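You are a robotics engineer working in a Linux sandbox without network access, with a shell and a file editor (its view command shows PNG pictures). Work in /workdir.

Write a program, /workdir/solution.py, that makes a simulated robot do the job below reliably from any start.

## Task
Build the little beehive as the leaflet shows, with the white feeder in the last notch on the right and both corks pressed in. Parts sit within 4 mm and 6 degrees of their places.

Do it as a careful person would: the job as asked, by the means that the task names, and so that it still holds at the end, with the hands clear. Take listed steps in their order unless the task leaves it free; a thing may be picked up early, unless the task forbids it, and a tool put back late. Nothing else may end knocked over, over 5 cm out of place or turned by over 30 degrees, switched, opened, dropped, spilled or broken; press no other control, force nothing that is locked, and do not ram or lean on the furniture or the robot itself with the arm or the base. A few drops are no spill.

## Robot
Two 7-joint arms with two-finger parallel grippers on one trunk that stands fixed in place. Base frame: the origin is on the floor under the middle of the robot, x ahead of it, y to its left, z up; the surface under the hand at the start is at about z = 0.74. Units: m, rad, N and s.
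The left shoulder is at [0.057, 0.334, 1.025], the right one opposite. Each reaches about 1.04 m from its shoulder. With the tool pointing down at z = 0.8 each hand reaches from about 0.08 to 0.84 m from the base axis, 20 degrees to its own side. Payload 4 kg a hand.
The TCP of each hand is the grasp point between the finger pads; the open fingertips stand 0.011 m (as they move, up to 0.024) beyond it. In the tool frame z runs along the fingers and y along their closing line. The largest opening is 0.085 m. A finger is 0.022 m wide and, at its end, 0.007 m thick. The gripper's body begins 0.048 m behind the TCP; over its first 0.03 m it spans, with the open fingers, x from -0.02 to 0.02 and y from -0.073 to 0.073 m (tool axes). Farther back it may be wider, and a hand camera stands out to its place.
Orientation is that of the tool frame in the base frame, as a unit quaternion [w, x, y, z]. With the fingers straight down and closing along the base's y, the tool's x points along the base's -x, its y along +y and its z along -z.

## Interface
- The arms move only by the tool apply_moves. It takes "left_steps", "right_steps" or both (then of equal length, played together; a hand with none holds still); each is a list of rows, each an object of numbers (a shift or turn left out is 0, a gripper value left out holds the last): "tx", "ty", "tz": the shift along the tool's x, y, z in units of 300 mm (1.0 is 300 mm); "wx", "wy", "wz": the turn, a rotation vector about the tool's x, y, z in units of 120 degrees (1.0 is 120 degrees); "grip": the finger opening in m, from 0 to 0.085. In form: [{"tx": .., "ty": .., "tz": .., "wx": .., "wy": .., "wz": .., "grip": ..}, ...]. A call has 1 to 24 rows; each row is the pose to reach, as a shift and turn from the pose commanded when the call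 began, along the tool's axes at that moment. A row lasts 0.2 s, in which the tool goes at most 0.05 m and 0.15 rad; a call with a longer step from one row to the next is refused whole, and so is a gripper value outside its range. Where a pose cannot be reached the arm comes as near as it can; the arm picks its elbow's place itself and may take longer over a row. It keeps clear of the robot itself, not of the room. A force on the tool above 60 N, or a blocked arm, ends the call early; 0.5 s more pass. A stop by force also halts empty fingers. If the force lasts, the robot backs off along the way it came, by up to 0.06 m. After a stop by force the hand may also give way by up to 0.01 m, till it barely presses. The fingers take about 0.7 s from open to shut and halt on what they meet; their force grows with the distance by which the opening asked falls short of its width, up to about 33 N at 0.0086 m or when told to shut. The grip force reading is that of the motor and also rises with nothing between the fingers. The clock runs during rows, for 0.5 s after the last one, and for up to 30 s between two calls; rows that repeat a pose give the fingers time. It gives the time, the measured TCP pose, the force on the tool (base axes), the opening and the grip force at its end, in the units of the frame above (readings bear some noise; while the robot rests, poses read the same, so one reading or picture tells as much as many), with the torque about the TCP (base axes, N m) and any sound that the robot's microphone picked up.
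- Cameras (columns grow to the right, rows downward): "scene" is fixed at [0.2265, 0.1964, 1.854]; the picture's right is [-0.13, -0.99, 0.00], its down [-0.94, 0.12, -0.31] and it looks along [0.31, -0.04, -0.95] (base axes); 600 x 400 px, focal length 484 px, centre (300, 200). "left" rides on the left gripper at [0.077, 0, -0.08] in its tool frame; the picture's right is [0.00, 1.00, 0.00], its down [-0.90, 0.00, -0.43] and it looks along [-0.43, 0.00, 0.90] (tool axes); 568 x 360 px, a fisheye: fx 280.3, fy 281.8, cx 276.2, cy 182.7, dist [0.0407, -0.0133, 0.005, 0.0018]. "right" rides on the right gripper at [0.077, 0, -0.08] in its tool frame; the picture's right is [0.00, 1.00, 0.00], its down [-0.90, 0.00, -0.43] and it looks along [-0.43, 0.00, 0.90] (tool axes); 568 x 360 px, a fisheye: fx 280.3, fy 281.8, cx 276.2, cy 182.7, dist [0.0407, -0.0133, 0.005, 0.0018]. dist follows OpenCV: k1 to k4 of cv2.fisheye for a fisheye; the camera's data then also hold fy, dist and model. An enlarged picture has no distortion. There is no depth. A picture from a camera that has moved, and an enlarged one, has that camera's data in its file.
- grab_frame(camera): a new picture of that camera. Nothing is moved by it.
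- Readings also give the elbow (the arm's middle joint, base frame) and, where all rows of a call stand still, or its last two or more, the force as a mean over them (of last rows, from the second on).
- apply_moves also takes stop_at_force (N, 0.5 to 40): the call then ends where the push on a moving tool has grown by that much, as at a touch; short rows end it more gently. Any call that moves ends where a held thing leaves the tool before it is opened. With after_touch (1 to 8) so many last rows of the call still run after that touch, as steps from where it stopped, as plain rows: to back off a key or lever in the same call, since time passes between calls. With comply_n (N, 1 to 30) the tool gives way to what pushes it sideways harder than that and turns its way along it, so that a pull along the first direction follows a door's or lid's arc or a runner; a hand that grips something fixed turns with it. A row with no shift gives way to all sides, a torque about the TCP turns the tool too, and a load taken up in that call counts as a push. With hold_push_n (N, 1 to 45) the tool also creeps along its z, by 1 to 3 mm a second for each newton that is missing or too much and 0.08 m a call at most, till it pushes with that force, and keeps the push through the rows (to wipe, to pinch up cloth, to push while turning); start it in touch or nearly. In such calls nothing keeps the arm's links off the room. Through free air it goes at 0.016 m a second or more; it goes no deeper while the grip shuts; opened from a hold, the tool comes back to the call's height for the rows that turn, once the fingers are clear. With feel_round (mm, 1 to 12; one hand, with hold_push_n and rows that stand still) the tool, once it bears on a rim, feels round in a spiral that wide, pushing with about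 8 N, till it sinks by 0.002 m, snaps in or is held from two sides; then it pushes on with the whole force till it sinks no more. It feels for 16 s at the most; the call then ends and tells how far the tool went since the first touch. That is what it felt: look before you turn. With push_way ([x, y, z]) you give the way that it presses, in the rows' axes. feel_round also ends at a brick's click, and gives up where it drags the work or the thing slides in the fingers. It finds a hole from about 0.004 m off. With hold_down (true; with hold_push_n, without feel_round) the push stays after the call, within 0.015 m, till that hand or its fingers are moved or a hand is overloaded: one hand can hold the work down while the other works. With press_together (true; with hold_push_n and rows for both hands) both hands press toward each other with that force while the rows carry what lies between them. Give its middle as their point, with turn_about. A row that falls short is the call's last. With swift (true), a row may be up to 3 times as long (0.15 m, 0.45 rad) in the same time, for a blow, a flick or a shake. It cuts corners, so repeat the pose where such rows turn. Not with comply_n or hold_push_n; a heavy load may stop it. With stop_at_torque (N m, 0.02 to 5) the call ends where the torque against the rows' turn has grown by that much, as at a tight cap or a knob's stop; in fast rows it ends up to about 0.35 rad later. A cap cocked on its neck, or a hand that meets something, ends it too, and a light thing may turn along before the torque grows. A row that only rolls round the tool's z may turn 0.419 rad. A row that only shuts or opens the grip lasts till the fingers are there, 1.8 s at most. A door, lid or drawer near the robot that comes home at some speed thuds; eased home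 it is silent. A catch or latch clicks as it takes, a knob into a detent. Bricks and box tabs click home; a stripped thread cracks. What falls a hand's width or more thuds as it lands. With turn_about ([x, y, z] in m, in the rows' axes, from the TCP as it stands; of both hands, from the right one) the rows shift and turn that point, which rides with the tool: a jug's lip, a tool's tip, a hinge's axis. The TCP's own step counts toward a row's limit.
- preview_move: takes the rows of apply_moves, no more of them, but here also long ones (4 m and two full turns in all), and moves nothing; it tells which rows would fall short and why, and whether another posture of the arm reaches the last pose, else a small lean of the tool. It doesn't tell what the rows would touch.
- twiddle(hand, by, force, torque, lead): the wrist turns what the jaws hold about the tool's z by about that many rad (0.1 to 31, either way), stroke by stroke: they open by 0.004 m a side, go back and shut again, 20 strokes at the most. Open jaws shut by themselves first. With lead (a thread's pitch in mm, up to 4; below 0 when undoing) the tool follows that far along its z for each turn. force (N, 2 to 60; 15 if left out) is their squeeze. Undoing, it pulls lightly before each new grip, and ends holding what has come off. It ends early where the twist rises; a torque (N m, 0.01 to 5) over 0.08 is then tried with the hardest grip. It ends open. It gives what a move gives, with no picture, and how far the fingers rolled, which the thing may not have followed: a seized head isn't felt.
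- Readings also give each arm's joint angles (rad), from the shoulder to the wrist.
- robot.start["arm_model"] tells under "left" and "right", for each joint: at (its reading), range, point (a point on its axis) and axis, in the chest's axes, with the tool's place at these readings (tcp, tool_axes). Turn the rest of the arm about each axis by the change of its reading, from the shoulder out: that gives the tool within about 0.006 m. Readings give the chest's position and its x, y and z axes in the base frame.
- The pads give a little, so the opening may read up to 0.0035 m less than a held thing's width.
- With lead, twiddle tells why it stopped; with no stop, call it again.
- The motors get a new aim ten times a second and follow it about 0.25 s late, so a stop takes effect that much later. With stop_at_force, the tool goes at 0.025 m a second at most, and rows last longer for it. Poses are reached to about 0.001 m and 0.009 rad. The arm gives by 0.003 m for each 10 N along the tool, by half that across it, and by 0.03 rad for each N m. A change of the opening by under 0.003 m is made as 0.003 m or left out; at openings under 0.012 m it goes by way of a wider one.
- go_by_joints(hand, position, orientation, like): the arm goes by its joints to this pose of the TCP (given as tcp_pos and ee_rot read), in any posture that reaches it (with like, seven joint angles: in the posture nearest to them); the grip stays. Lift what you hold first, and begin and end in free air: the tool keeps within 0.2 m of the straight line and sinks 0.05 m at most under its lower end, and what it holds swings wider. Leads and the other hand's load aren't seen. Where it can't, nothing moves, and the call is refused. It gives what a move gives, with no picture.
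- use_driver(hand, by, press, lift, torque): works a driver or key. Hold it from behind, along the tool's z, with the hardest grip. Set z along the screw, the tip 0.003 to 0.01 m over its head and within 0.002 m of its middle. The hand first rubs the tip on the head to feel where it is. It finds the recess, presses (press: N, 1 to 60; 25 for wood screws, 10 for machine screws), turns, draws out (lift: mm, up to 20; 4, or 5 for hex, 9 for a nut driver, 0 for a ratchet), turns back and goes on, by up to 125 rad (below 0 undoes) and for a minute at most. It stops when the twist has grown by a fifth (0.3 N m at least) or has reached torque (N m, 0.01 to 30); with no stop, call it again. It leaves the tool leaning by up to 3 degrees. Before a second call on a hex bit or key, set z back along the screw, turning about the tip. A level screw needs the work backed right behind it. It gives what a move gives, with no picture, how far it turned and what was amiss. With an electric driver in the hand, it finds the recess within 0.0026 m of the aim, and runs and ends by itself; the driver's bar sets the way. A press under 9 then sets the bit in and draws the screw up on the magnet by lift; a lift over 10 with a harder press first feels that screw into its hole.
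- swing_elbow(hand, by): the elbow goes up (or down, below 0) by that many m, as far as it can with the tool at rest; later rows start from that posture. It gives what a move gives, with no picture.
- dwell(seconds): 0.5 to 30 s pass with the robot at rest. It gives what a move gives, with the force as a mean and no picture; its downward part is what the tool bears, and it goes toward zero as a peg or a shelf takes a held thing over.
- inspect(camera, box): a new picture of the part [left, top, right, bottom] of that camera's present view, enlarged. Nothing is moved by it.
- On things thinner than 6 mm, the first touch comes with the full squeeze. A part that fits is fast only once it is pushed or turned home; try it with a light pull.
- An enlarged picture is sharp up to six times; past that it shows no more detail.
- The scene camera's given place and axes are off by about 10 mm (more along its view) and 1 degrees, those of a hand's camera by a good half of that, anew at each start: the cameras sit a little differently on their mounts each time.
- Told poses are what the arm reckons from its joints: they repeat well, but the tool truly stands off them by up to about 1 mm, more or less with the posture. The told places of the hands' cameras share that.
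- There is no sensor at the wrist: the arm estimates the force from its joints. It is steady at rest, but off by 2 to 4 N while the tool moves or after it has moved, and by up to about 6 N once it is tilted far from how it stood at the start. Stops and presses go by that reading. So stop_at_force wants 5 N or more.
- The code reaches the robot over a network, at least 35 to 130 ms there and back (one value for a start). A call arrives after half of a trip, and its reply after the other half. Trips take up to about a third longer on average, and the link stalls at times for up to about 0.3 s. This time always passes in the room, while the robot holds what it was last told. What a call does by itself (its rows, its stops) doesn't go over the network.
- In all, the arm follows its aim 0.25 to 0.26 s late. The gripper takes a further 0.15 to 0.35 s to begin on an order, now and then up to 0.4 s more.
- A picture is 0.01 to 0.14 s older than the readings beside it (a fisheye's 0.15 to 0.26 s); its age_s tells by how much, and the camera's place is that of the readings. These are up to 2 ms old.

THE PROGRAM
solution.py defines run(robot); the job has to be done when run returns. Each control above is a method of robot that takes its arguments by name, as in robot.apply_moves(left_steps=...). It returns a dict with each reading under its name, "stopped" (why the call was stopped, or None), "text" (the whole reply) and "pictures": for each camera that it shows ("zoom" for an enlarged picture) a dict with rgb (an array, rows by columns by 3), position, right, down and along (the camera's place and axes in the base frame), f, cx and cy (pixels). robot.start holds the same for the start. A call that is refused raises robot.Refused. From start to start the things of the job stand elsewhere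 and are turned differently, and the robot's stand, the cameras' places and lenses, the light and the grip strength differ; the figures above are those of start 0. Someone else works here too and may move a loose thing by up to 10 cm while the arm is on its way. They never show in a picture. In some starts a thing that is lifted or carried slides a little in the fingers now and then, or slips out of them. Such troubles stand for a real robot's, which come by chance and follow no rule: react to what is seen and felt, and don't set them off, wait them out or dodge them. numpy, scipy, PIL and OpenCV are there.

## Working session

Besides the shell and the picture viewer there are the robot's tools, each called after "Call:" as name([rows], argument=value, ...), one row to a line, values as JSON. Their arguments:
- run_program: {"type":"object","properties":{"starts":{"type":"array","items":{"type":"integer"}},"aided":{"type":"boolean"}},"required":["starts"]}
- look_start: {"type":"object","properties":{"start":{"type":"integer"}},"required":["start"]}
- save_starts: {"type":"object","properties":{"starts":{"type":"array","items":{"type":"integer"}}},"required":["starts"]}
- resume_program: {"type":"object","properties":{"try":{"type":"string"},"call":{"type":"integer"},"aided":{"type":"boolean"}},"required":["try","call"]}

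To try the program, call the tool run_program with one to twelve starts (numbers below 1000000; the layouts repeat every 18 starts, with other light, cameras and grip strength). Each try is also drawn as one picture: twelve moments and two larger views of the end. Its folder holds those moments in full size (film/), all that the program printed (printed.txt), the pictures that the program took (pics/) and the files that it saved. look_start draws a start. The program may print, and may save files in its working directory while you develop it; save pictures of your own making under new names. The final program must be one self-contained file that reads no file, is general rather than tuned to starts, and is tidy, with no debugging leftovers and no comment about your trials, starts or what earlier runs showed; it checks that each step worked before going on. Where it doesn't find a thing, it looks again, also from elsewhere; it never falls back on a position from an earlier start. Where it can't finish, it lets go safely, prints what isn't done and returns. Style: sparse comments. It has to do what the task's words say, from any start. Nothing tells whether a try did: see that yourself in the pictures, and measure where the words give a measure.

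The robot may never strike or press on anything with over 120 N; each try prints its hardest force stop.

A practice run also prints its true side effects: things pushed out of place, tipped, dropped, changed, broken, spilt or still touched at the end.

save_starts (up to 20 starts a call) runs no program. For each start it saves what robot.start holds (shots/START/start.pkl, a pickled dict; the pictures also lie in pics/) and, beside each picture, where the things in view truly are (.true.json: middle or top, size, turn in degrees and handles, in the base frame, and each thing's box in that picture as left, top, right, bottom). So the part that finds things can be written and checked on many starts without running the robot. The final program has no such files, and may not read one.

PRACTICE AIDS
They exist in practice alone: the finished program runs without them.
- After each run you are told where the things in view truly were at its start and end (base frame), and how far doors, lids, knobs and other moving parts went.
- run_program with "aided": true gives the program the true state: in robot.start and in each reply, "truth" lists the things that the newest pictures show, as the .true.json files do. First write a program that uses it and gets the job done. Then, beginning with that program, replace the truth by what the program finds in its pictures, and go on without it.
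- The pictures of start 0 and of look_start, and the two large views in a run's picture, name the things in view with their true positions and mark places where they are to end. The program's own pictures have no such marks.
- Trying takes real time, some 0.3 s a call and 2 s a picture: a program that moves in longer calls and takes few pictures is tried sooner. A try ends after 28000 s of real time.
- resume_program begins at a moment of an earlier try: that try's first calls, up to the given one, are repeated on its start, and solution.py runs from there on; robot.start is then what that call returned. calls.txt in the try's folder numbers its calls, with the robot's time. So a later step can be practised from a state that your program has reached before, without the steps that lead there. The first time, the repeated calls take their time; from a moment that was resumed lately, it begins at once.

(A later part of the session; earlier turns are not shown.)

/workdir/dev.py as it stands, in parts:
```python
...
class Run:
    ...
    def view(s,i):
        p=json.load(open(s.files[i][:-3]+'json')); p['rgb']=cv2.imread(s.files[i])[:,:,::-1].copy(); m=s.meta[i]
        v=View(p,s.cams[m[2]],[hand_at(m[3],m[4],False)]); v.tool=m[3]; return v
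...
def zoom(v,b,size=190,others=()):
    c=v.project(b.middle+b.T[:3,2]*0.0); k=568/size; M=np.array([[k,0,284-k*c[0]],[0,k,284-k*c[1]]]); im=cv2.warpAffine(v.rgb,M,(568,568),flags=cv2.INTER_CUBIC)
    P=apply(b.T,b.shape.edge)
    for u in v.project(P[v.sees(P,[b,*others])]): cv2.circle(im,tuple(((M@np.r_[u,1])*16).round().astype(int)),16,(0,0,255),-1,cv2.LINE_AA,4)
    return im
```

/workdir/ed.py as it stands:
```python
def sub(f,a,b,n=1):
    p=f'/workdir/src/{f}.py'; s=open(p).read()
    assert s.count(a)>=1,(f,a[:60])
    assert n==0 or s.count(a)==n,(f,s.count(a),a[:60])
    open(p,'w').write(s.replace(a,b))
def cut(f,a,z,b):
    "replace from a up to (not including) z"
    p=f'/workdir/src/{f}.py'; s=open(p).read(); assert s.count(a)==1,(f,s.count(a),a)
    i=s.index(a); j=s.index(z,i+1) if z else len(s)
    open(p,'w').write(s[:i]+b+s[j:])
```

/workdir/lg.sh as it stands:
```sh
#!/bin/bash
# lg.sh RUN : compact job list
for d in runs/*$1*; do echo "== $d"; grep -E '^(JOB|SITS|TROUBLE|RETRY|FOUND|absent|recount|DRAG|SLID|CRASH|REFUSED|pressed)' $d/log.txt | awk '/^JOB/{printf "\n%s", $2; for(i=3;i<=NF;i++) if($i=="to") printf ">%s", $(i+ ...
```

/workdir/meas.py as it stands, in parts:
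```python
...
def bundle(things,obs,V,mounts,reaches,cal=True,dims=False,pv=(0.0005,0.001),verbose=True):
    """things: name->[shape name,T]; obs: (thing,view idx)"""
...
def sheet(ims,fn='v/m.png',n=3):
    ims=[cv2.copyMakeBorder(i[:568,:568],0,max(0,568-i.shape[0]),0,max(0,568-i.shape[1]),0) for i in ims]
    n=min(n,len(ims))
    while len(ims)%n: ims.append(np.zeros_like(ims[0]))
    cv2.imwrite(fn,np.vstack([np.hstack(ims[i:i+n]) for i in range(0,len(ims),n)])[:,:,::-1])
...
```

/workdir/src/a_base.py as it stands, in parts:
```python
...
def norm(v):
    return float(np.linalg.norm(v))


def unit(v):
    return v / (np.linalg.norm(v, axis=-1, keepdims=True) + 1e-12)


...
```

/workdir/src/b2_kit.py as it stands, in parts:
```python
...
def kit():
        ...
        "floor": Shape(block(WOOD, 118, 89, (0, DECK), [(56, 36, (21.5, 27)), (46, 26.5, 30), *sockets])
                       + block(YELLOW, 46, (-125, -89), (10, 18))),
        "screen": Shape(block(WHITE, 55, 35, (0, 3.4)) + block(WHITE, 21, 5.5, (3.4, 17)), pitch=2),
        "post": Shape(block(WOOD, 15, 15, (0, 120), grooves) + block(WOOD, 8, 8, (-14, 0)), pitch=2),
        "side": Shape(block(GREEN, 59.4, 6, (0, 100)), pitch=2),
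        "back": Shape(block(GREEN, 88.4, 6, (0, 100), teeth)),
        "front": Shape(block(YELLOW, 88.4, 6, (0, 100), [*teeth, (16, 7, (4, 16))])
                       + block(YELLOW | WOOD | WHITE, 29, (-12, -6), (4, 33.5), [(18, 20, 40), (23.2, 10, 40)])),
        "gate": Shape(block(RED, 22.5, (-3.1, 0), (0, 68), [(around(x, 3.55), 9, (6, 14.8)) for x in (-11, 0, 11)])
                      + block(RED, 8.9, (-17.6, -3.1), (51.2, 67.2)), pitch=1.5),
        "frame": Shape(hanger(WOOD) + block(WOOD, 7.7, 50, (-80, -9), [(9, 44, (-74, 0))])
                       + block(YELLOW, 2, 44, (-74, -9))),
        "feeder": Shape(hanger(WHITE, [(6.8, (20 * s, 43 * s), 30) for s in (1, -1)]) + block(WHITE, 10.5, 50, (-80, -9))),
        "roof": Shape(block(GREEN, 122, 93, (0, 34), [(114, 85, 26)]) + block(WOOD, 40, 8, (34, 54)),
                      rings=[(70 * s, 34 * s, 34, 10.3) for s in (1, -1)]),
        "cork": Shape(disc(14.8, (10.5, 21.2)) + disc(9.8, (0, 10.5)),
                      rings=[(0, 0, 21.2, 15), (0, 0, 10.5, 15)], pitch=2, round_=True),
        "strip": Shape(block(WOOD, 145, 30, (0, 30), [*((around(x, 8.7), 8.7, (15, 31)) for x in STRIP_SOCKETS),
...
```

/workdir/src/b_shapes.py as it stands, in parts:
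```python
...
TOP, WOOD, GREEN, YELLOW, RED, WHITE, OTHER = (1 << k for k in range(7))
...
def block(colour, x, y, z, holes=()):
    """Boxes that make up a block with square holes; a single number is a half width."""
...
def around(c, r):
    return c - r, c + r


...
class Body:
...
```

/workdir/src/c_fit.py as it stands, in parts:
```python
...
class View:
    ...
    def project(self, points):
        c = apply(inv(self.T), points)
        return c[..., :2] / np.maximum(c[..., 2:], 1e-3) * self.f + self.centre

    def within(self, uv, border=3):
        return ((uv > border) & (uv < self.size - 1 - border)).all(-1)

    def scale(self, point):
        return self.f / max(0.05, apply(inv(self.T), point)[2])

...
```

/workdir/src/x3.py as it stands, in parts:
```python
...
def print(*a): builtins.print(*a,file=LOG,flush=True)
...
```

```bash
cd /workdir && sed -n '/^def bundle/,/^def rests/p' meas.py; cat t25.py; ./lg.sh 015_; grep -n -A70 'JOB cork' runs/015_start1/log.txt | cut -c1-170 | head -90
```

```text
def bundle(things,obs,V,mounts,reaches,cal=True,dims=False,pv=(0.0005,0.001),verbose=True):
    """things: name->[shape name,T]; obs: (thing,view idx)"""
    names=list(things); cams=list(mounts); vs=sorted({v for _,v in obs})
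    for v in vs:
        if not hasattr(V[v],'told0'): V[v].told0=V[v].told.copy()
    for it,reach in enumerate(reaches):
        cols={}; 
        def col(k,n=1):
            if k not in cols: cols[k]=sum(c[1] for c in cols.values()),n
            return cols[k][0]
        rows=[]
        for t,vi in obs:
            v=V[vi]; sh=SHAPES[things[t][0]]; T=things[t][1]
            P=apply(T,sh.edge); W=sh.way@T[:3,:3].T
            m=v.edges_of(Body(*things[t]),[Body(*x) for k,x in things.items() if k!=t])
            if len(m)<5: continue
            P=P[m];W=W[m]
            C=v.T; c=apply(inv(C),P); rpx=max(2,reach*MM*v.f/np.median(c[:,2]))
            n,off,st=v.find_edges(P,W,rpx)
            g=np.c_[n,-(n*c[:,:2]).sum(1)/c[:,2]]*(v.f/c[:,2:]); gw=g@C[:3,:3].T
            w=np.minimum(st/15,1)/(1+(off/(rpx*0.3))**2)/max(0.5,rpx*.3)**2/8
            blocks=[(col(('t',t),6),np.c_[gw,np.cross(P-T[:3,3],gw)]),(col(('v',vi),6),-np.c_[g,np.cross(c,g)])]
            if cal: blocks.append((col(('c',v.camera),6),-np.c_[g,np.cross(c,g)]))
            if dims and it>=len(reaches)-2:
                gl=gw@T[:3,:3]; E=sh.edge[m]; Wl=sh.way[m]
                for a in range(3):
                    for val in np.unique(np.r_[sh.lo[:,a],sh.hi[:,a]].round(6)):
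                        k=(np.abs(E[:,a]-val)<1e-6)&(np.abs(Wl[:,a])<1e-6)
                        if k.any(): blocks.append((col(('d',things[t][0],a,round(val*1000,2))),(gl[:,a]*k)[:,None]))
            rows.append((blocks,off,w,st))
        N=sum(c[1] for c in cols.values()); H=np.zeros((N,N)); b=np.zeros(N)
        for blocks,off,w,st in rows:
            idx=np.concatenate([np.arange(c,c+J.shape[1]) for c,J in blocks]); J=np.hstack([J for c,J in blocks])
            H[np.ix_(idx,idx)]+=J.T@(J*w[:,None]); b[idx]+=J.T@(w*off)
        for k,(c,n) in cols.items():
            e=np.zeros(n)
            if k[0]=='t':
                T=things[k[1]][1]; s=np.array([.02,.02,.02,.1,.1,.1])
                if k[1] in FLAT: s[2:5]=1e-5; e[2]=FLAT[k[1]]-T[2,3]
            if k[0]=='v': s=np.repeat(pv,3); D=inv(V[k[1]].told)@V[k[1]].told0; e=np.r_[D[:3,3],rotvec(D)]
            if k[0]=='c': s=np.repeat([.02,.03],3)
            if k[0]=='d': s=np.array([.002])
            H[c:c+n,c:c+n]+=np.diag(1/s**2); b[c:c+n]+=e/s**2
        x=np.linalg.solve(H,b); D={}
        for k,(c,n) in cols.items():
            d=x[c:c+n]
            if k[0]=='t': things[k[1]][1]=nudged(things[k[1]][1],d,things[k[1]][1][:3,3])
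            if k[0]=='v': V[k[1]].told=V[k[1]].told@pose(d[:3],rot(d[3:]))
            if k[0]=='c': k[1].mount=k[1].mount@pose(d[:3],rot(d[3:]))
            if k[0]=='d' and H[c,c]>1/0.0004**2: D.setdefault((k[1],'xyz'[k[2]]),[]).append((k[3],k[3]+d[0]*1000))
    if verbose:
        o=np.concatenate([r[1][r[3]>8] for r in rows]); print('med resid px',np.median(np.abs(o)))
        for k in sorted(D): print(*k,' '.join(f'{a:g}>{b:.2f}' for a,b in sorted(D[k])))
def draw(v,things):
    im=v.rgb.copy()
    for s,T in things.values():
        P=apply(T,SHAPES[s].edge); m=v.sees(P,[Body(s,TT) for s,TT in things.values()])
        for u in v.project(P[m]): cv2.circle(im,tuple((u*16).round().astype(int)),10,(0,0,255),-1,cv2.LINE_AA,4)
    return im
def sheet(ims,fn='v/m.png',n=3):
    ims=[cv2.copyMakeBorder(i[:568,:568],0,max(0,568-i.shape[0]),0,max(0,568-i.shape[1]),0) for i in ims]
    n=min(n,len(ims))
    while len(ims)%n: ims.append(np.zeros_like(ims[0]))
    cv2.imwrite(fn,np.vstack([np.hstack(ims[i:i+n]) for i in range(0,len(ims),n)])[:,:,::-1])
def onplane(v,uv,z):
    d=v.T[:3,:3]@np.r_[(np.array(uv)-v.centre)/v.f,1]; return v.T[:3,3]+d*(z-v.T[2,3])/d[2]
def tri(*a):
    A=np.zeros((3,3));b=np.zeros(3)
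    for v,uv in a:
        d=unit(v.T[:3,:3]@np.r_[(np.array(uv)-v.centre)/v.f,1]); M=np.eye(3)-np.outer(d,d);A+=M;b+=M@v.T[:3,3]
    return np.linalg.solve(A,b)
def show(T): return f"{T[:3,3]*1000} {np.degrees(Rotation.from_matrix(T[:3,:3]).as_euler('ZYX'))}"
FLAT={'floor':.74,'screen':.74,'roof':.74}

def rests(kind,Rs,zs=(0,)):
exec(open('dev.py').read())
R=pickle.load(open('/tmp/ih1.pkl','rb'))+pickle.load(open('/tmp/ih2.pkl','rb'))
def zoom(v,b,size=190,others=()):
    c=v.project(b.middle+b.T[:3,2]*0.0); k=568/size; M=np.array([[k,0,284-k*c[0]],[0,k,284-k*c[1]]]); im=cv2.warpAffine(v.rgb,M,(568,568),flags=cv2.INTER_CUBIC)
    P=apply(b.T,b.shape.edge)
    for u in v.project(P[v.sees(P,[b,*others])]): cv2.circle(im,tuple(((M@np.r_[u,1])*16).round().astype(int)),16,(0,0,255),-1,cv2.LINE_AA,4)
    return im
ims=[]
for run,p in(('014_start14',162),('015_start3',138),('014_start2',135)):
    C=[x for x in R if x[0]==run and x[3]==p][0][4]; v=Run(run).view(p); ims.append([zoom(v,Body('gate',c[6])) for c in (C[0],max(C,key=lambda c:c[1]-.3*c[2]))])
sheet([x[0] for x in ims]+[x[1] for x in ims])
== runs/015_start0
 | FOUND roof 0.61 stand 0.00 frame 0.61 frame 0.61 frame 0.65 side 0.66 side 0.62 [];gate>table;screen ok(1.2,0.1);post ok(1.1,0.4);post ok(0.9,0.5);post ok(1.2,0.4);post | SLID post [0.9 0.1 3.4] [-0.  -0.7  0. ] ok(1.2,0.4);side ok(0.8,0.3);side ok(0.8,0.5);back ok(0.9,0.1);front ok(1.0,0.2);gate>front | SLID gate [-8.2  0.  11.4] [-0.1 14.3  0.1] | SLID gate [ 1.7 -0.2 -3.1] [-0.1 -0.6  0.1] | TROUBLE the gate did not stay in its place | recount [];gate>table | SLID gate [-2.7  0.   3.3] [-0.  -1.8  0. ];gate>front | SLID gate [-8.9  0.6 11.4] [-0.1 13.6  0.1] | SLID gate [ 2.5 -0.1 -3.8] [-0.   0.7  0.1] | SLID gate [ 7.  -0.1 -8.8] [ -0.  -12.5  -0. ] | TROUBLE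 the gate did not stay in its place | recount [];gate>table;gate>front | SLID gate [-4.9  0.6  5.7] [-0.1 10.7  0. ] ok(1.3,0.2);frame ok(1.4,0.1);frame ok(2.2,0.3);frame ok(1.7,0.2);frame | SLID frame [-1.6 -0.5 10.1] [ 0.   0.2 -0.1] | SLID frame [ 3.4 -0.3 -2.6] [ 0.  -0.2  0. ] ok(0.4,0.2);frame | SLID frame [-1.7  0.2  7.6] [-0.   0.   0.1] ok(0.3,0.1);feeder | SLID feeder [-1.2  0.3  6.5] [-0.   0.5  0.1] ok(0.7,0.1);roof ok(1.1,0.3);cork>roof | SLID cork [ 1.  -0.  -3.7] [-0.  -1.2  0. ] | pressed [0.66  0.059 2.732] ok(1.2,0.1);cork>roof | SLID cork [-0.6 -0.1 -0.7] [ 0.  -3.8 -0. ] | pressed [ 1.046 -1.094  3.906] ok(1.5,0.2)
== runs/015_start1
 | FOUND stand 0.00 side 0.49 [];gate>strip;screen ok(1.2,0.1);post ok(0.8,0.1);post ok(1.0,0.4);post ok(0.8,0.2);post>table;post ok(1.4,0.1);side | SLID side [-5.3 -0.3  3. ] [-0.1  0.7 -0.1] ok(1.1,0.1);side ok(0.3,0.4);back ok(0.4,0.1);front | SLID front [ 0.6 -0.6  3. ] [ 0.  -0.1 -0.1] ok(0.9,0.1);gate>front | SLID gate [-4.9 -0.   3.5] [ 0.1  1.1 -0. ] ok(1.9,0.9);frame | SLID frame [-0.3 -0.4  4.8] [ 0.   1.5 -0.1] ok(0.5,0.1);frame ok(0.6,0.3);frame ok(0.8,0.1);frame ok(0.7,0.2);frame | SLID frame [-0.5 -0.1  3.3] [ 0.   0.1 -0. ] ok(0.5,0.2);feeder ok(1.7,0.2);roof ok(0.7,0.4);cork>roof | pressed [0.946 0.008 2.139] ok(1.6,0.1);cork>roof | SLID cork [ 1.9 -0.8 -1. ] [ 0.  -2.7  0. ] | pressed [ 0.768 -0.888  2.939] ok(2.1,0.1)
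== runs/015_start3
 | FOUND stand 0.00 side 0.65 [];screen ok(0.9,0.1);post ok(0.6,0.4);post ok(0.9,0.2);post ok(1.1,0.1);post ok(0.5,0.1);side ok(0.8,0.1);side ok(1.3,0.1);back | SLID back [-1.1  0.5  2.8] [-0.   0.2  0.2] | SLID back [ 1.3  0.2 -3.4] [ 0.  -0.6 -0.1] ok(0.9,0.2);front ok(0.8,0.2) | DRAG [-0.012 -0.022  0.   ] | recount [];gate>rack;gate>front;gate>front | SLID gate [-5.  -0.   3.4] [-0.   3.1  0. ] | RETRY gate 0.03133158949037773 ok(0.8,0.2);frame ok(1.1,0.2);frame | SLID frame [-0.2  0.5  3.2] [ 0.  -0.4 -0. ] | SLID frame [ 0.1 -0.2 -3.4] [ 0.1  0.5 -0.1] ok(0.8,0.2);frame ok(0.7,0.2);frame ok(0.4,0.2);frame ok(0.4,0.1);feeder ok(0.6,0.3);roof ok(0.7,0.4);cork>roof | pressed [0.582 0.199 1.594] ok(1.4,0.1);cork>roof | pressed [0.588 0.505 2.804] ok(0.9,0.0)
== runs/015_start9
 | FOUND stand 0.00 [];screen ok(0.6,0.9);post ok(0.4,0.5);post ok(1.0,0.3);post ok(1.6,0.4);post ok(1.5,0.4);side ok(0.7,0.2);side ok(0.5,0.1);back ok(0.7,0.1);front ok(0.7,0.2);gate>table;gate>table;gate>strip | SLID gate [-4.1  0.3  3.3] [ 0.  -1.3 -0.2];gate>front;gate>front ok(1.8,0.1);frame ok(1.0,0.3);frame | SLID frame [-0.  -0.3  5.6] [ 0.   0.5 -0.1] ok(0.8,0.3);frame ok(1.1,0.2);frame ok(0.7,0.3);frame | SLID frame [-0.8  0.2  4.9] [ 0.   1.6 -0.1] ok(0.5,0.2);feeder ok(1.2,0.2);roof ok(0.9,0.5);cork>roof | SLID cork [ 0.1  0.1 -3.9] [-0.  -1.2 -0. ] | pressed [ 0.974 -0.643  3.781] ok(1.8,0.0);cork>roof;cork>roof | SLID cork [ 5.3 -0.6 -7.3] [ -0.  -15.5  -0. ] | RETRY cork 0.005550046305332956 | pressed [ 0.054 -0.56   1.977] ok(1.5,0.1)
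1041:JOB cork [ 0.387 -0.002  0.75 ] to roof left 2.6 0.03 [15. 15.]
1042-   #681 1123s/1404 r jgo [ 533.4 -462.6 1079.8] F [ 0.4  1.2 -0.6] o 0.0853 q [-0.32  0.38  0.05  1.29 -0.13  1.41 -1.83]
1043-   #682 1126s/1406 r jgo [ 158.5 -626.  1095.9] F [ 1.9  0.6 -0.1] o 0.0853 q [-1.14 -0.    0.11  1.7  -0.    1.44 -1.59]
1044-   #683 1129s/1408 l jgo [ 369.7  526.8 1049.1] F [-2.5  0.3  0.2] o 0.0853 q [-0.39  0.15  0.09  1.7   0.11  1.3  -1.02]
1045-   #684 1132s/1409 l jgo [473.8 275.  995.5] F [-1.7  1.  -0.1] o 0.0853 q [ 0.33  0.3   0.06  1.69  0.21  1.16 -1.35]
1046-   #685 1134s/1411 l jgo [362.3 -15.9 935.4] F [-1.8  0.   1.2] o 0.0853 q [ 1.03  0.45  0.01  1.69  0.3   1.01 -1.68]
1047-   #686 1135s/1411 l move [363.1 -15.3 865.4] F [-0.3  1.  -0.2] o 0.0853
1048-   #687 pic 215
1049-spot cork 0.78 [0.3 0.  0.1] [-0.  0. -6.]
1050-   #688 1137s/1414 l grip 0.054 [362.9 -15.  865.3] F [-0.6  0.8  0.3] o 0.0543
1051-   #689 1139s/1416 l move stop_at_f=7.0 [373.6  -7.5 816.6] F [-0.3  0.2  0.9] o 0.0543
1052-   #690 pic 216
1053-spot cork 0.78 [0.1 0.  0.1] [-0.   0.  -7.1]
1054-   #691 1141s/1418 l move stop_at_f=7.0 [374.3  -5.1 811.5] F [-0.7  2.   1. ] o 0.0543
1055-   #692 1142s/1419 l move stop_at_f=7.0 [380.6  -3.9 790.9] F [-1.8  2.   0.6] o 0.0543
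1056-   #693 1144s/1420 l move stop_at_f=7.0 [383.2  -2.6 778.7] F [-1.1 -0.1  1.7] o 0.0543
1057-   #694 1146s/1421 l grip 0.000 [383.5  -2.9 778.8] F [0.3 1.  1. ] o 0.0296
1058-   #695 1149s/1423 l move stop_at_f=12 [382.9  -3.  808. ] F [-2.  -0.1  0.9] o 0.0296
1059-   #696 1151s/1425 l move [382.1  -3.  967.6] F [-0.9  1.2  2. ] o 0.0296
1060-   #697 1153s/1427 l jgo [533.1 169.5 998.9] F [-0.6  1.2  0.4] o 0.0296 q [ 0.48  0.38  0.03  1.57  0.23  1.05 -1.07]
1061-   #698 1154s/1428 l move [532.6 168.7 964.3] F [-1.   0.9  0.5] o 0.0296
1062-   #699 pic 217
1063-   host 0.83 [ 0.5 -1.1  0.1] [ 0.3 -0.   0.3]
1064-   held 0.7 [ 0.   0.2 -0.5] [ 0.1 -0.2  0. ] off [-0.5  1.2 40.1] [-0.2 -0.4 -0.4]
1065-   #700 1156s/1431 l move stop_at_f=7.0 [533.2 167.6 943.4] F [-2.3  1.3  0.6] o 0.0296
1066-   #701 pic 218
1067-   host 0.81 [ 0.4 -0.  -0.1] [ 0. -0.  0.]
1068-   held 0.75 [ 0.9 -0.  -0. ] [-0.  0. -0.] off [ 0.3  0.3 19.2] [-0.1  0.   0. ]
1069-   #702 1157s/1433 l move stop_at_f=7.0 [532.7 166.8 937.6] F [-1.6  1.1  0.8] o 0.0296
1070-   #703 pic 219
1071-   host 0.81 [-0.1  0.   0.1] [-0.  0. -0.]
1072-   held 0.75 [-0.4 -0.2  0.1] [-0.   0.1  0. ] off [-0.6 -0.7 13.3] [-0.   0.1  0.2]
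1073-   #704 1158s/1436 l move stop_at_f=7.0 [533.4 167.5 937.6] F [-0.1  1.6  1.5] o 0.0296
1074-   #705 pic 220
1075-   host 0.79 [-0.1 -0.  -0.1] [ 0. -0.  0.]
1076-   held 0.76 [-0.   0.1  0. ] [ 0.  -0.1 -0. ] off [ 0.2  0.1 13.4] [0.  0.1 0.2]
1077-   #706 1164s/1450 l move stop_at_f=32.0 [534.2 167.6 924.1] F [-5.6  5.4 26.7] o 0.0296
1078-   #707 pic 221
1079-   host 0.79 [ 0.2 -0.   0. ] [0. 0. 0.]
1080-   held 0.73 [-0.6 -0.1  2.2] [-0.4  0.8 -0. ] off [0.7 0.2 2.1] [-0.4  0.   0.1]
1081-   #708 1166s/1456 l grip 0.046 [533.5 167.8 923.9] F [-1.2  1.1 -0.2] o 0.0463
1082-   #709 1167s/1458 l move stop_at_f=10 [532.7 167.4 919.6] F [-1.5  1.1  1.5] o 0.0463 STOP stopped in row 3 (left hand): the force on the tool changed 
1083-   #710 1168s/1460 l move [ 512.7  156.5 1011.1] F [-1.   1.2  0.9] o 0.0463
1084-   #711 1170s/1461 l grip 0.085 [ 512.8  156.6 1010.7] F [-0.7  1.1  0.3] o 0.0853
1085-   #712 1172s/1462 l grip 0.000 [ 512.9  156.6 1010.7] F [-0.7  1.1  0.3] o 0.0
1086-   #713 1172s/1463 l move [539.6 170.5 950.9] F [-1.6  0.4  0.6] o 0.0
1087-   #714 1176s/1468 l move stop_at_f=32.0 [539.7 170.6 935.9] F [-6.3  4.1 28.1] o 0.0
1088-pressed [0.946 0.008 2.139]
1089-   #715 1177s/1471 l move [512.3 156.  994.5] F [-0.4  0.9 -0.8] o 0.0
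1090-   #716 1179s/1472 l grip 0.085 [512.5 156.9 994.5] F [-1.7  1.  -0.4] o 0.0853
1091-   #717 pic 222
1092-SITS cork 1.6 0.1 1179.0 [0.77]
1093:JOB cork [ 0.329 -0.003  0.75 ] to roof left 2.6 0.03 [15. 15.]
1094-   #718 1186s/1483 l move [ 512.9  157.4 1029.3] F [-1.4  2.3 -0.4] o 0.0853
1095-   #719 1195s/1489 l jgo [347.3  17.6 935.2] F [0.1 1.3 1.2] o 0.0853 q [ 0.6   0.41 -0.05  1.76 -0.28  1.02  1.82]
1096-   #720 1196s/1490 l move [347.6  16.6 864.6] F [0.  2.4 1.9] o 0.0853
1097-   #721 pic 223
1098-spot cork 0.78 [0.7 0.3 0.2] [ 0.  -0.   4.8]
1099-   #722 1198s/1493 l grip 0.054 [347.4  16.9 864.9] F [0.  2.5 1.9] o 0.0543
1100-   #723 1200s/1495 l move stop_at_f=7.0 [338.3   8.1 816.5] F [1.2 1.7 0.7] o 0.0543
1101-   #724 pic 224
1102-spot cork 0.78 [ 0.3 -0.1  0.2] [ 0.  -0.  -2.5]
1103-   #725 1202s/1497 l move stop_at_f=7.0 [337.7   6.8 811.9] F [0.1 2.2 1.7] o 0.0543
1104-   #726 1203s/1498 l move stop_at_f=7.0 [334.5   2.9 790. ] F [0.1 1.1 1.3] o 0.0543
1105-   #727 1205s/1500 l move stop_at_f=7.0 [331.9  -0.1 778. ] F [0.9 2.9 0.7] o 0.0543
1106-   #728 1207s/1501 l grip 0.000 [332.2   0.7 778.6] F [1.4 1.7 1.4] o 0.0299
1107-   #729 1209s/1503 l move stop_at_f=12 [332.3   0.8 809.7] F [-0.2  1.1 -0.8] o 0.0299
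1108-   #730 1211s/1506 l move [332.    2.6 969.6] F [-0.5  1.4  0.6] o 0.0299
1109-   #731 1214s/1510 l jgo [603.7  33.6 998.1] F [0.3 0.7 1.9] o 0.0299 q [ 0.42  0.62 -0.    1.17 -0.16  1.14  0.67]
1110-   #732 1215s/1511 l move [603.2  33.8 964.1] F [-0.8  2.2  1.6] o 0.0299
1111-   #733 pic 225
1112-   host 0.78 [-1.2  0.8 -0.2] [ 0.  -0.1  0. ]
1113-   held 0.62 [0.5 0.  0. ] [0.3 0.1 0. ] off [ 1.3 -0.6 40.6] [ 0.3  0.2 -0.2]
1114-   #734 1218s/1516 l move stop_at_f=7.0 [601.4  34.5 943.1] F [-0.9  0.6  2.8] o 0.0299
1115-   #735 pic 226
1116-   host 0.78 [ 0.1 -0.2 -0.1] [-0.  0. -0.]
1117-   held 0.75 [ 0.4 -0.5  0.2] [-0.2 -0.1  0. ] off [-0.  -0.7 20. ] [-0.6 -0.1 -0.1]
1118-   #736 1219s/1519 l move stop_at_f=7.0 [601.8  34.8 936.3] F [-0.1  1.3  0.6] o 0.0299
1119-   #737 pic 227
1120-   host 0.64 [ 0.4 -0.  -1. ] [-0.  0. -0.]
1121-   held 0.73 [-0.   0.4  0.5] [0.3 0.1 0. ] off [-0.2  0.5 14.6] [ 0.4  0.2 -0.1]
1122-   #738 1225s/1533 l move stop_at_f=32.0 [603.3  33.8 924.6] F [-6.7  5.2 26. ] o 0.0299
1123-   #739 pic 228
1124-SLID cork [ 1.9 -0.8 -1. ] [ 0.  -2.7  0. ]
1125-   host 0.49 [-0.4 -0.7  0.1] [ 0.  -0.   0.1]
1126-   held 0.69 [-0.4  0.7  0.5] [2.1 1.2 0. ] off [2.2 0.2 3.5] [ 1.4  0.3 -0. ]
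1127-   #740 1227s/1540 l grip 0.054 [602.9  34.1 924.5] F [0.7 1.4 1.5] o 0.0543
1128-   #741 1229s/1544 l move stop_at_f=10 [597.9  42.  935.3] F [-1.1  1.1  1.7] o 0.0543
1129-   #742 1230s/1545 l move [ 589.3   55.9 1010.7] F [0.4 1.2 1.6] o 0.0543
1130-   #743 1232s/1546 l grip 0.085 [ 589.3   54.8 1011.2] F [0.1 1.8 2. ] o 0.0853
```

```bash
cd /workdir && cat > t26.py <<'E'
exec(open('dev.py').read())
import re
kind=sys.argv[1]; V=[]; things={}; obs=[]
if len(sys.argv)>2: exec(sys.argv[2])
for run in ['015_start0','015_start1','015_start3','015_start9','014_start2','014_start7','014_start8','014_start14']:
    r=Run(run); S={k[0]:k[2] for k in r.K if k[1]=='scene'}
    for job in open(r.dir+'/log.txt').read().split('\nJOB ')[1:]:
        if job.split()[0]!=kind: continue
        P=[(int(a),float(q)) for a,q in re.findall(r'pic (\d+)\nspot \w+ (\S+)',job)]
        if len(P)==2 and min(q for _,q in P)>0.6:
            things[run,P[0][0]]=[kind,S[P[1][0]][0][1]]
            for p,_ in P: obs.append(((run,P[0][0]),len(V))); V.append(r.view(p))
print(len(things))
bundle(things,obs,V,{},(1.5,1.2,1.2,1.2),cal=False,dims=True)
sheet([zoom(V[v],Body(*things[t]),260) for t,v in obs[1::2]][:6])
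E
timeout 200 python3 t26.py gate
```

```text
22
med resid px 0.22603259980678558
gate x -22.5>-22.48 -14.55>-14.48 -8.9>-8.94 -7.45>-7.52 -3.55>-3.45 3.55>3.45 7.45>7.51 8.9>8.95 14.55>14.48 22.5>22.49
gate y -17.6>-17.40 -3.1>-3.02 0>-0.28
gate z 0>0.16 6>5.66 14.8>14.41 51.2>51.57 67.2>67.48 68>67.92
```

View /workdir/v/m.png

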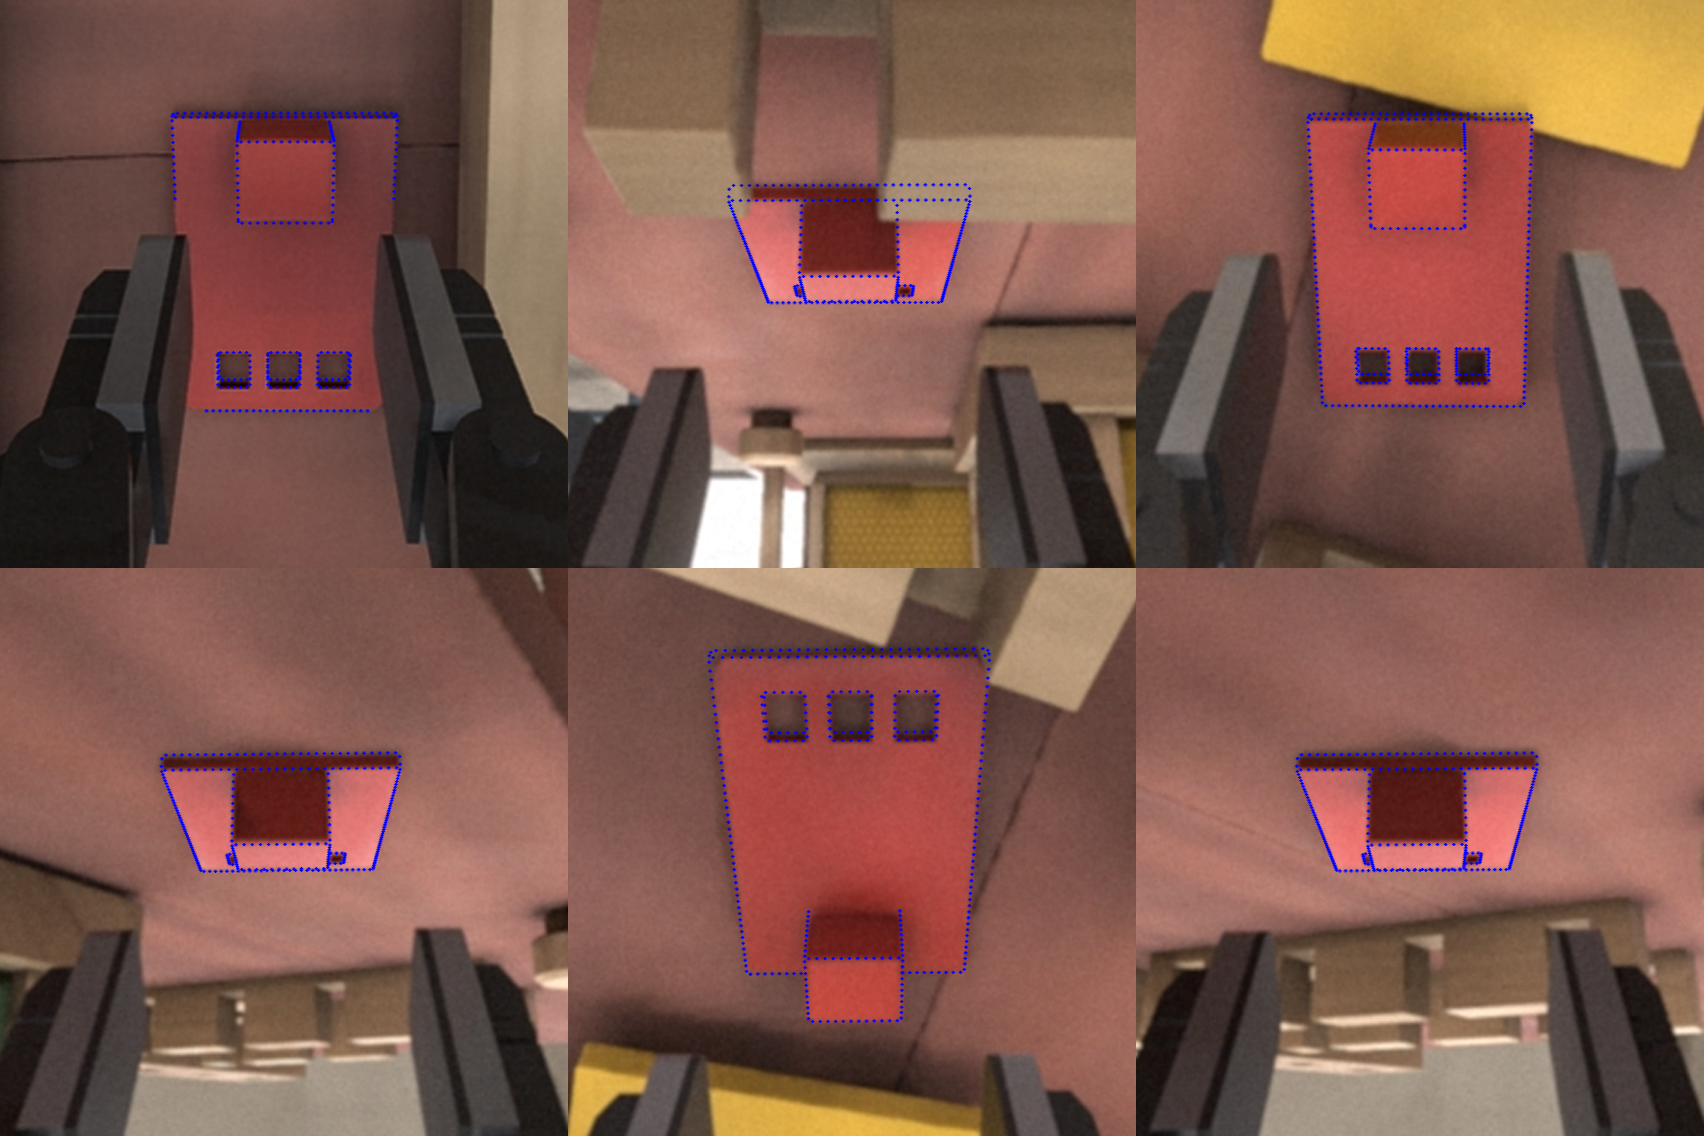

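```bash
cd /workdir && python3 - <<'E'
from ed import *
sub('b2_kit','''block(RED, 22.5, (-3.1, 0), (0, 68), [(around(x, 3.55), 9, (6, 14.8)) for x in (-11, 0, 11)])''','''block(RED, 22.5, (-3, 0), (0, 68), [(around(x, 3.5), 9, (5.5, 14.4)) for x in (-11, 0, 11)])''')
sub('b2_kit','block(RED, 8.9, (-17.6, -3.1), (51.2, 67.2))','block(RED, 8.95, (-17.3, -3), (51.5, 67.5))')
E
timeout 200 python3 t26.py gate; timeout 100 python3 t26.py roof;  timeout 100 python3 t26.py screen; cat > t27.py <<'E'
exec(open('dev.py').read())
import re
ims=[]
for run in ['015_start0','015_start1','015_start3','015_start9']:
    r=Run(run); S={k[0]:k[2] for k in r.K if k[1]=='scene'}
    for job in open(r.dir+'/log.txt').read().split('\nJOB ')[1:]:
        if job.split()[0]!='cork': continue
        for p in map(int,re.findall(r'pic (\d+)\n',job)):
            if p not in S: continue
            v=r.view(p)
            for k,T in S[p]:
                if k=='cork' and v.within(v.project(T[:3,3]),30):
                    d=v.T[:3,3]-T[:3,3]; ims.append((unit(d)[2]+norm(d),run,p,T[2,3],zoom(v,Body(k,T),v.scale(T[:3,3])*.06)))
lo=sorted([i for i in ims if i[3]<.8],key=lambda i:i[0])[:3]; hi=sorted([i for i in ims if .8<i[3]<.892],key=lambda i:i[0])[:3]
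print([i[:4] for i in lo+hi]); sheet([i[4] for i in lo+hi])
E
timeout 200 python3 t27.py
```

```text
22
med resid px 0.16237773001194
gate x -22.5>-22.48 -14.5>-14.46 -8.95>-8.96 -7.5>-7.53 -3.5>-3.45 3.5>3.44 7.5>7.52 8.95>8.97 14.5>14.47 22.5>22.49
gate y -17.3>-17.21 -3>-2.92 0>-0.17
gate z 0>0.08 5.5>5.48 14.4>14.28 51.5>51.71 67.5>67.48 68>67.88
4
med resid px 0.35390105843544006
roof x -122>-121.97 -40>-39.72 40>40.13 122>122.22
roof y -93>-93.35 -8>-8.41 8>7.62 93>92.58
roof z 34>33.77 54>54.23
8
med resid px 0.12851494550704956
screen x -55>-54.84 -21>-21.19 21>21.14 55>54.89
screen y -35>-34.94 -5.5>-5.54 5.5>5.49 35>34.99
screen z 3.4>3.75 17>16.65
[(0.7302031612320705, '015_start0', 262, 0.7397834205839336), (0.8562283271186034, '015_start0', 261, 0.7381624268148215), (0.9065232021588349, '015_start0', 255, 0.7389181812726459), (0.5663742355746828, '015_start0', 267, 0.8875878891798662), (0.6376347881947595, '015_start9', 228, 0.8857573543540592), (0.6983138238807963, '015_start9', 227, 0.8854369138779102)]
```

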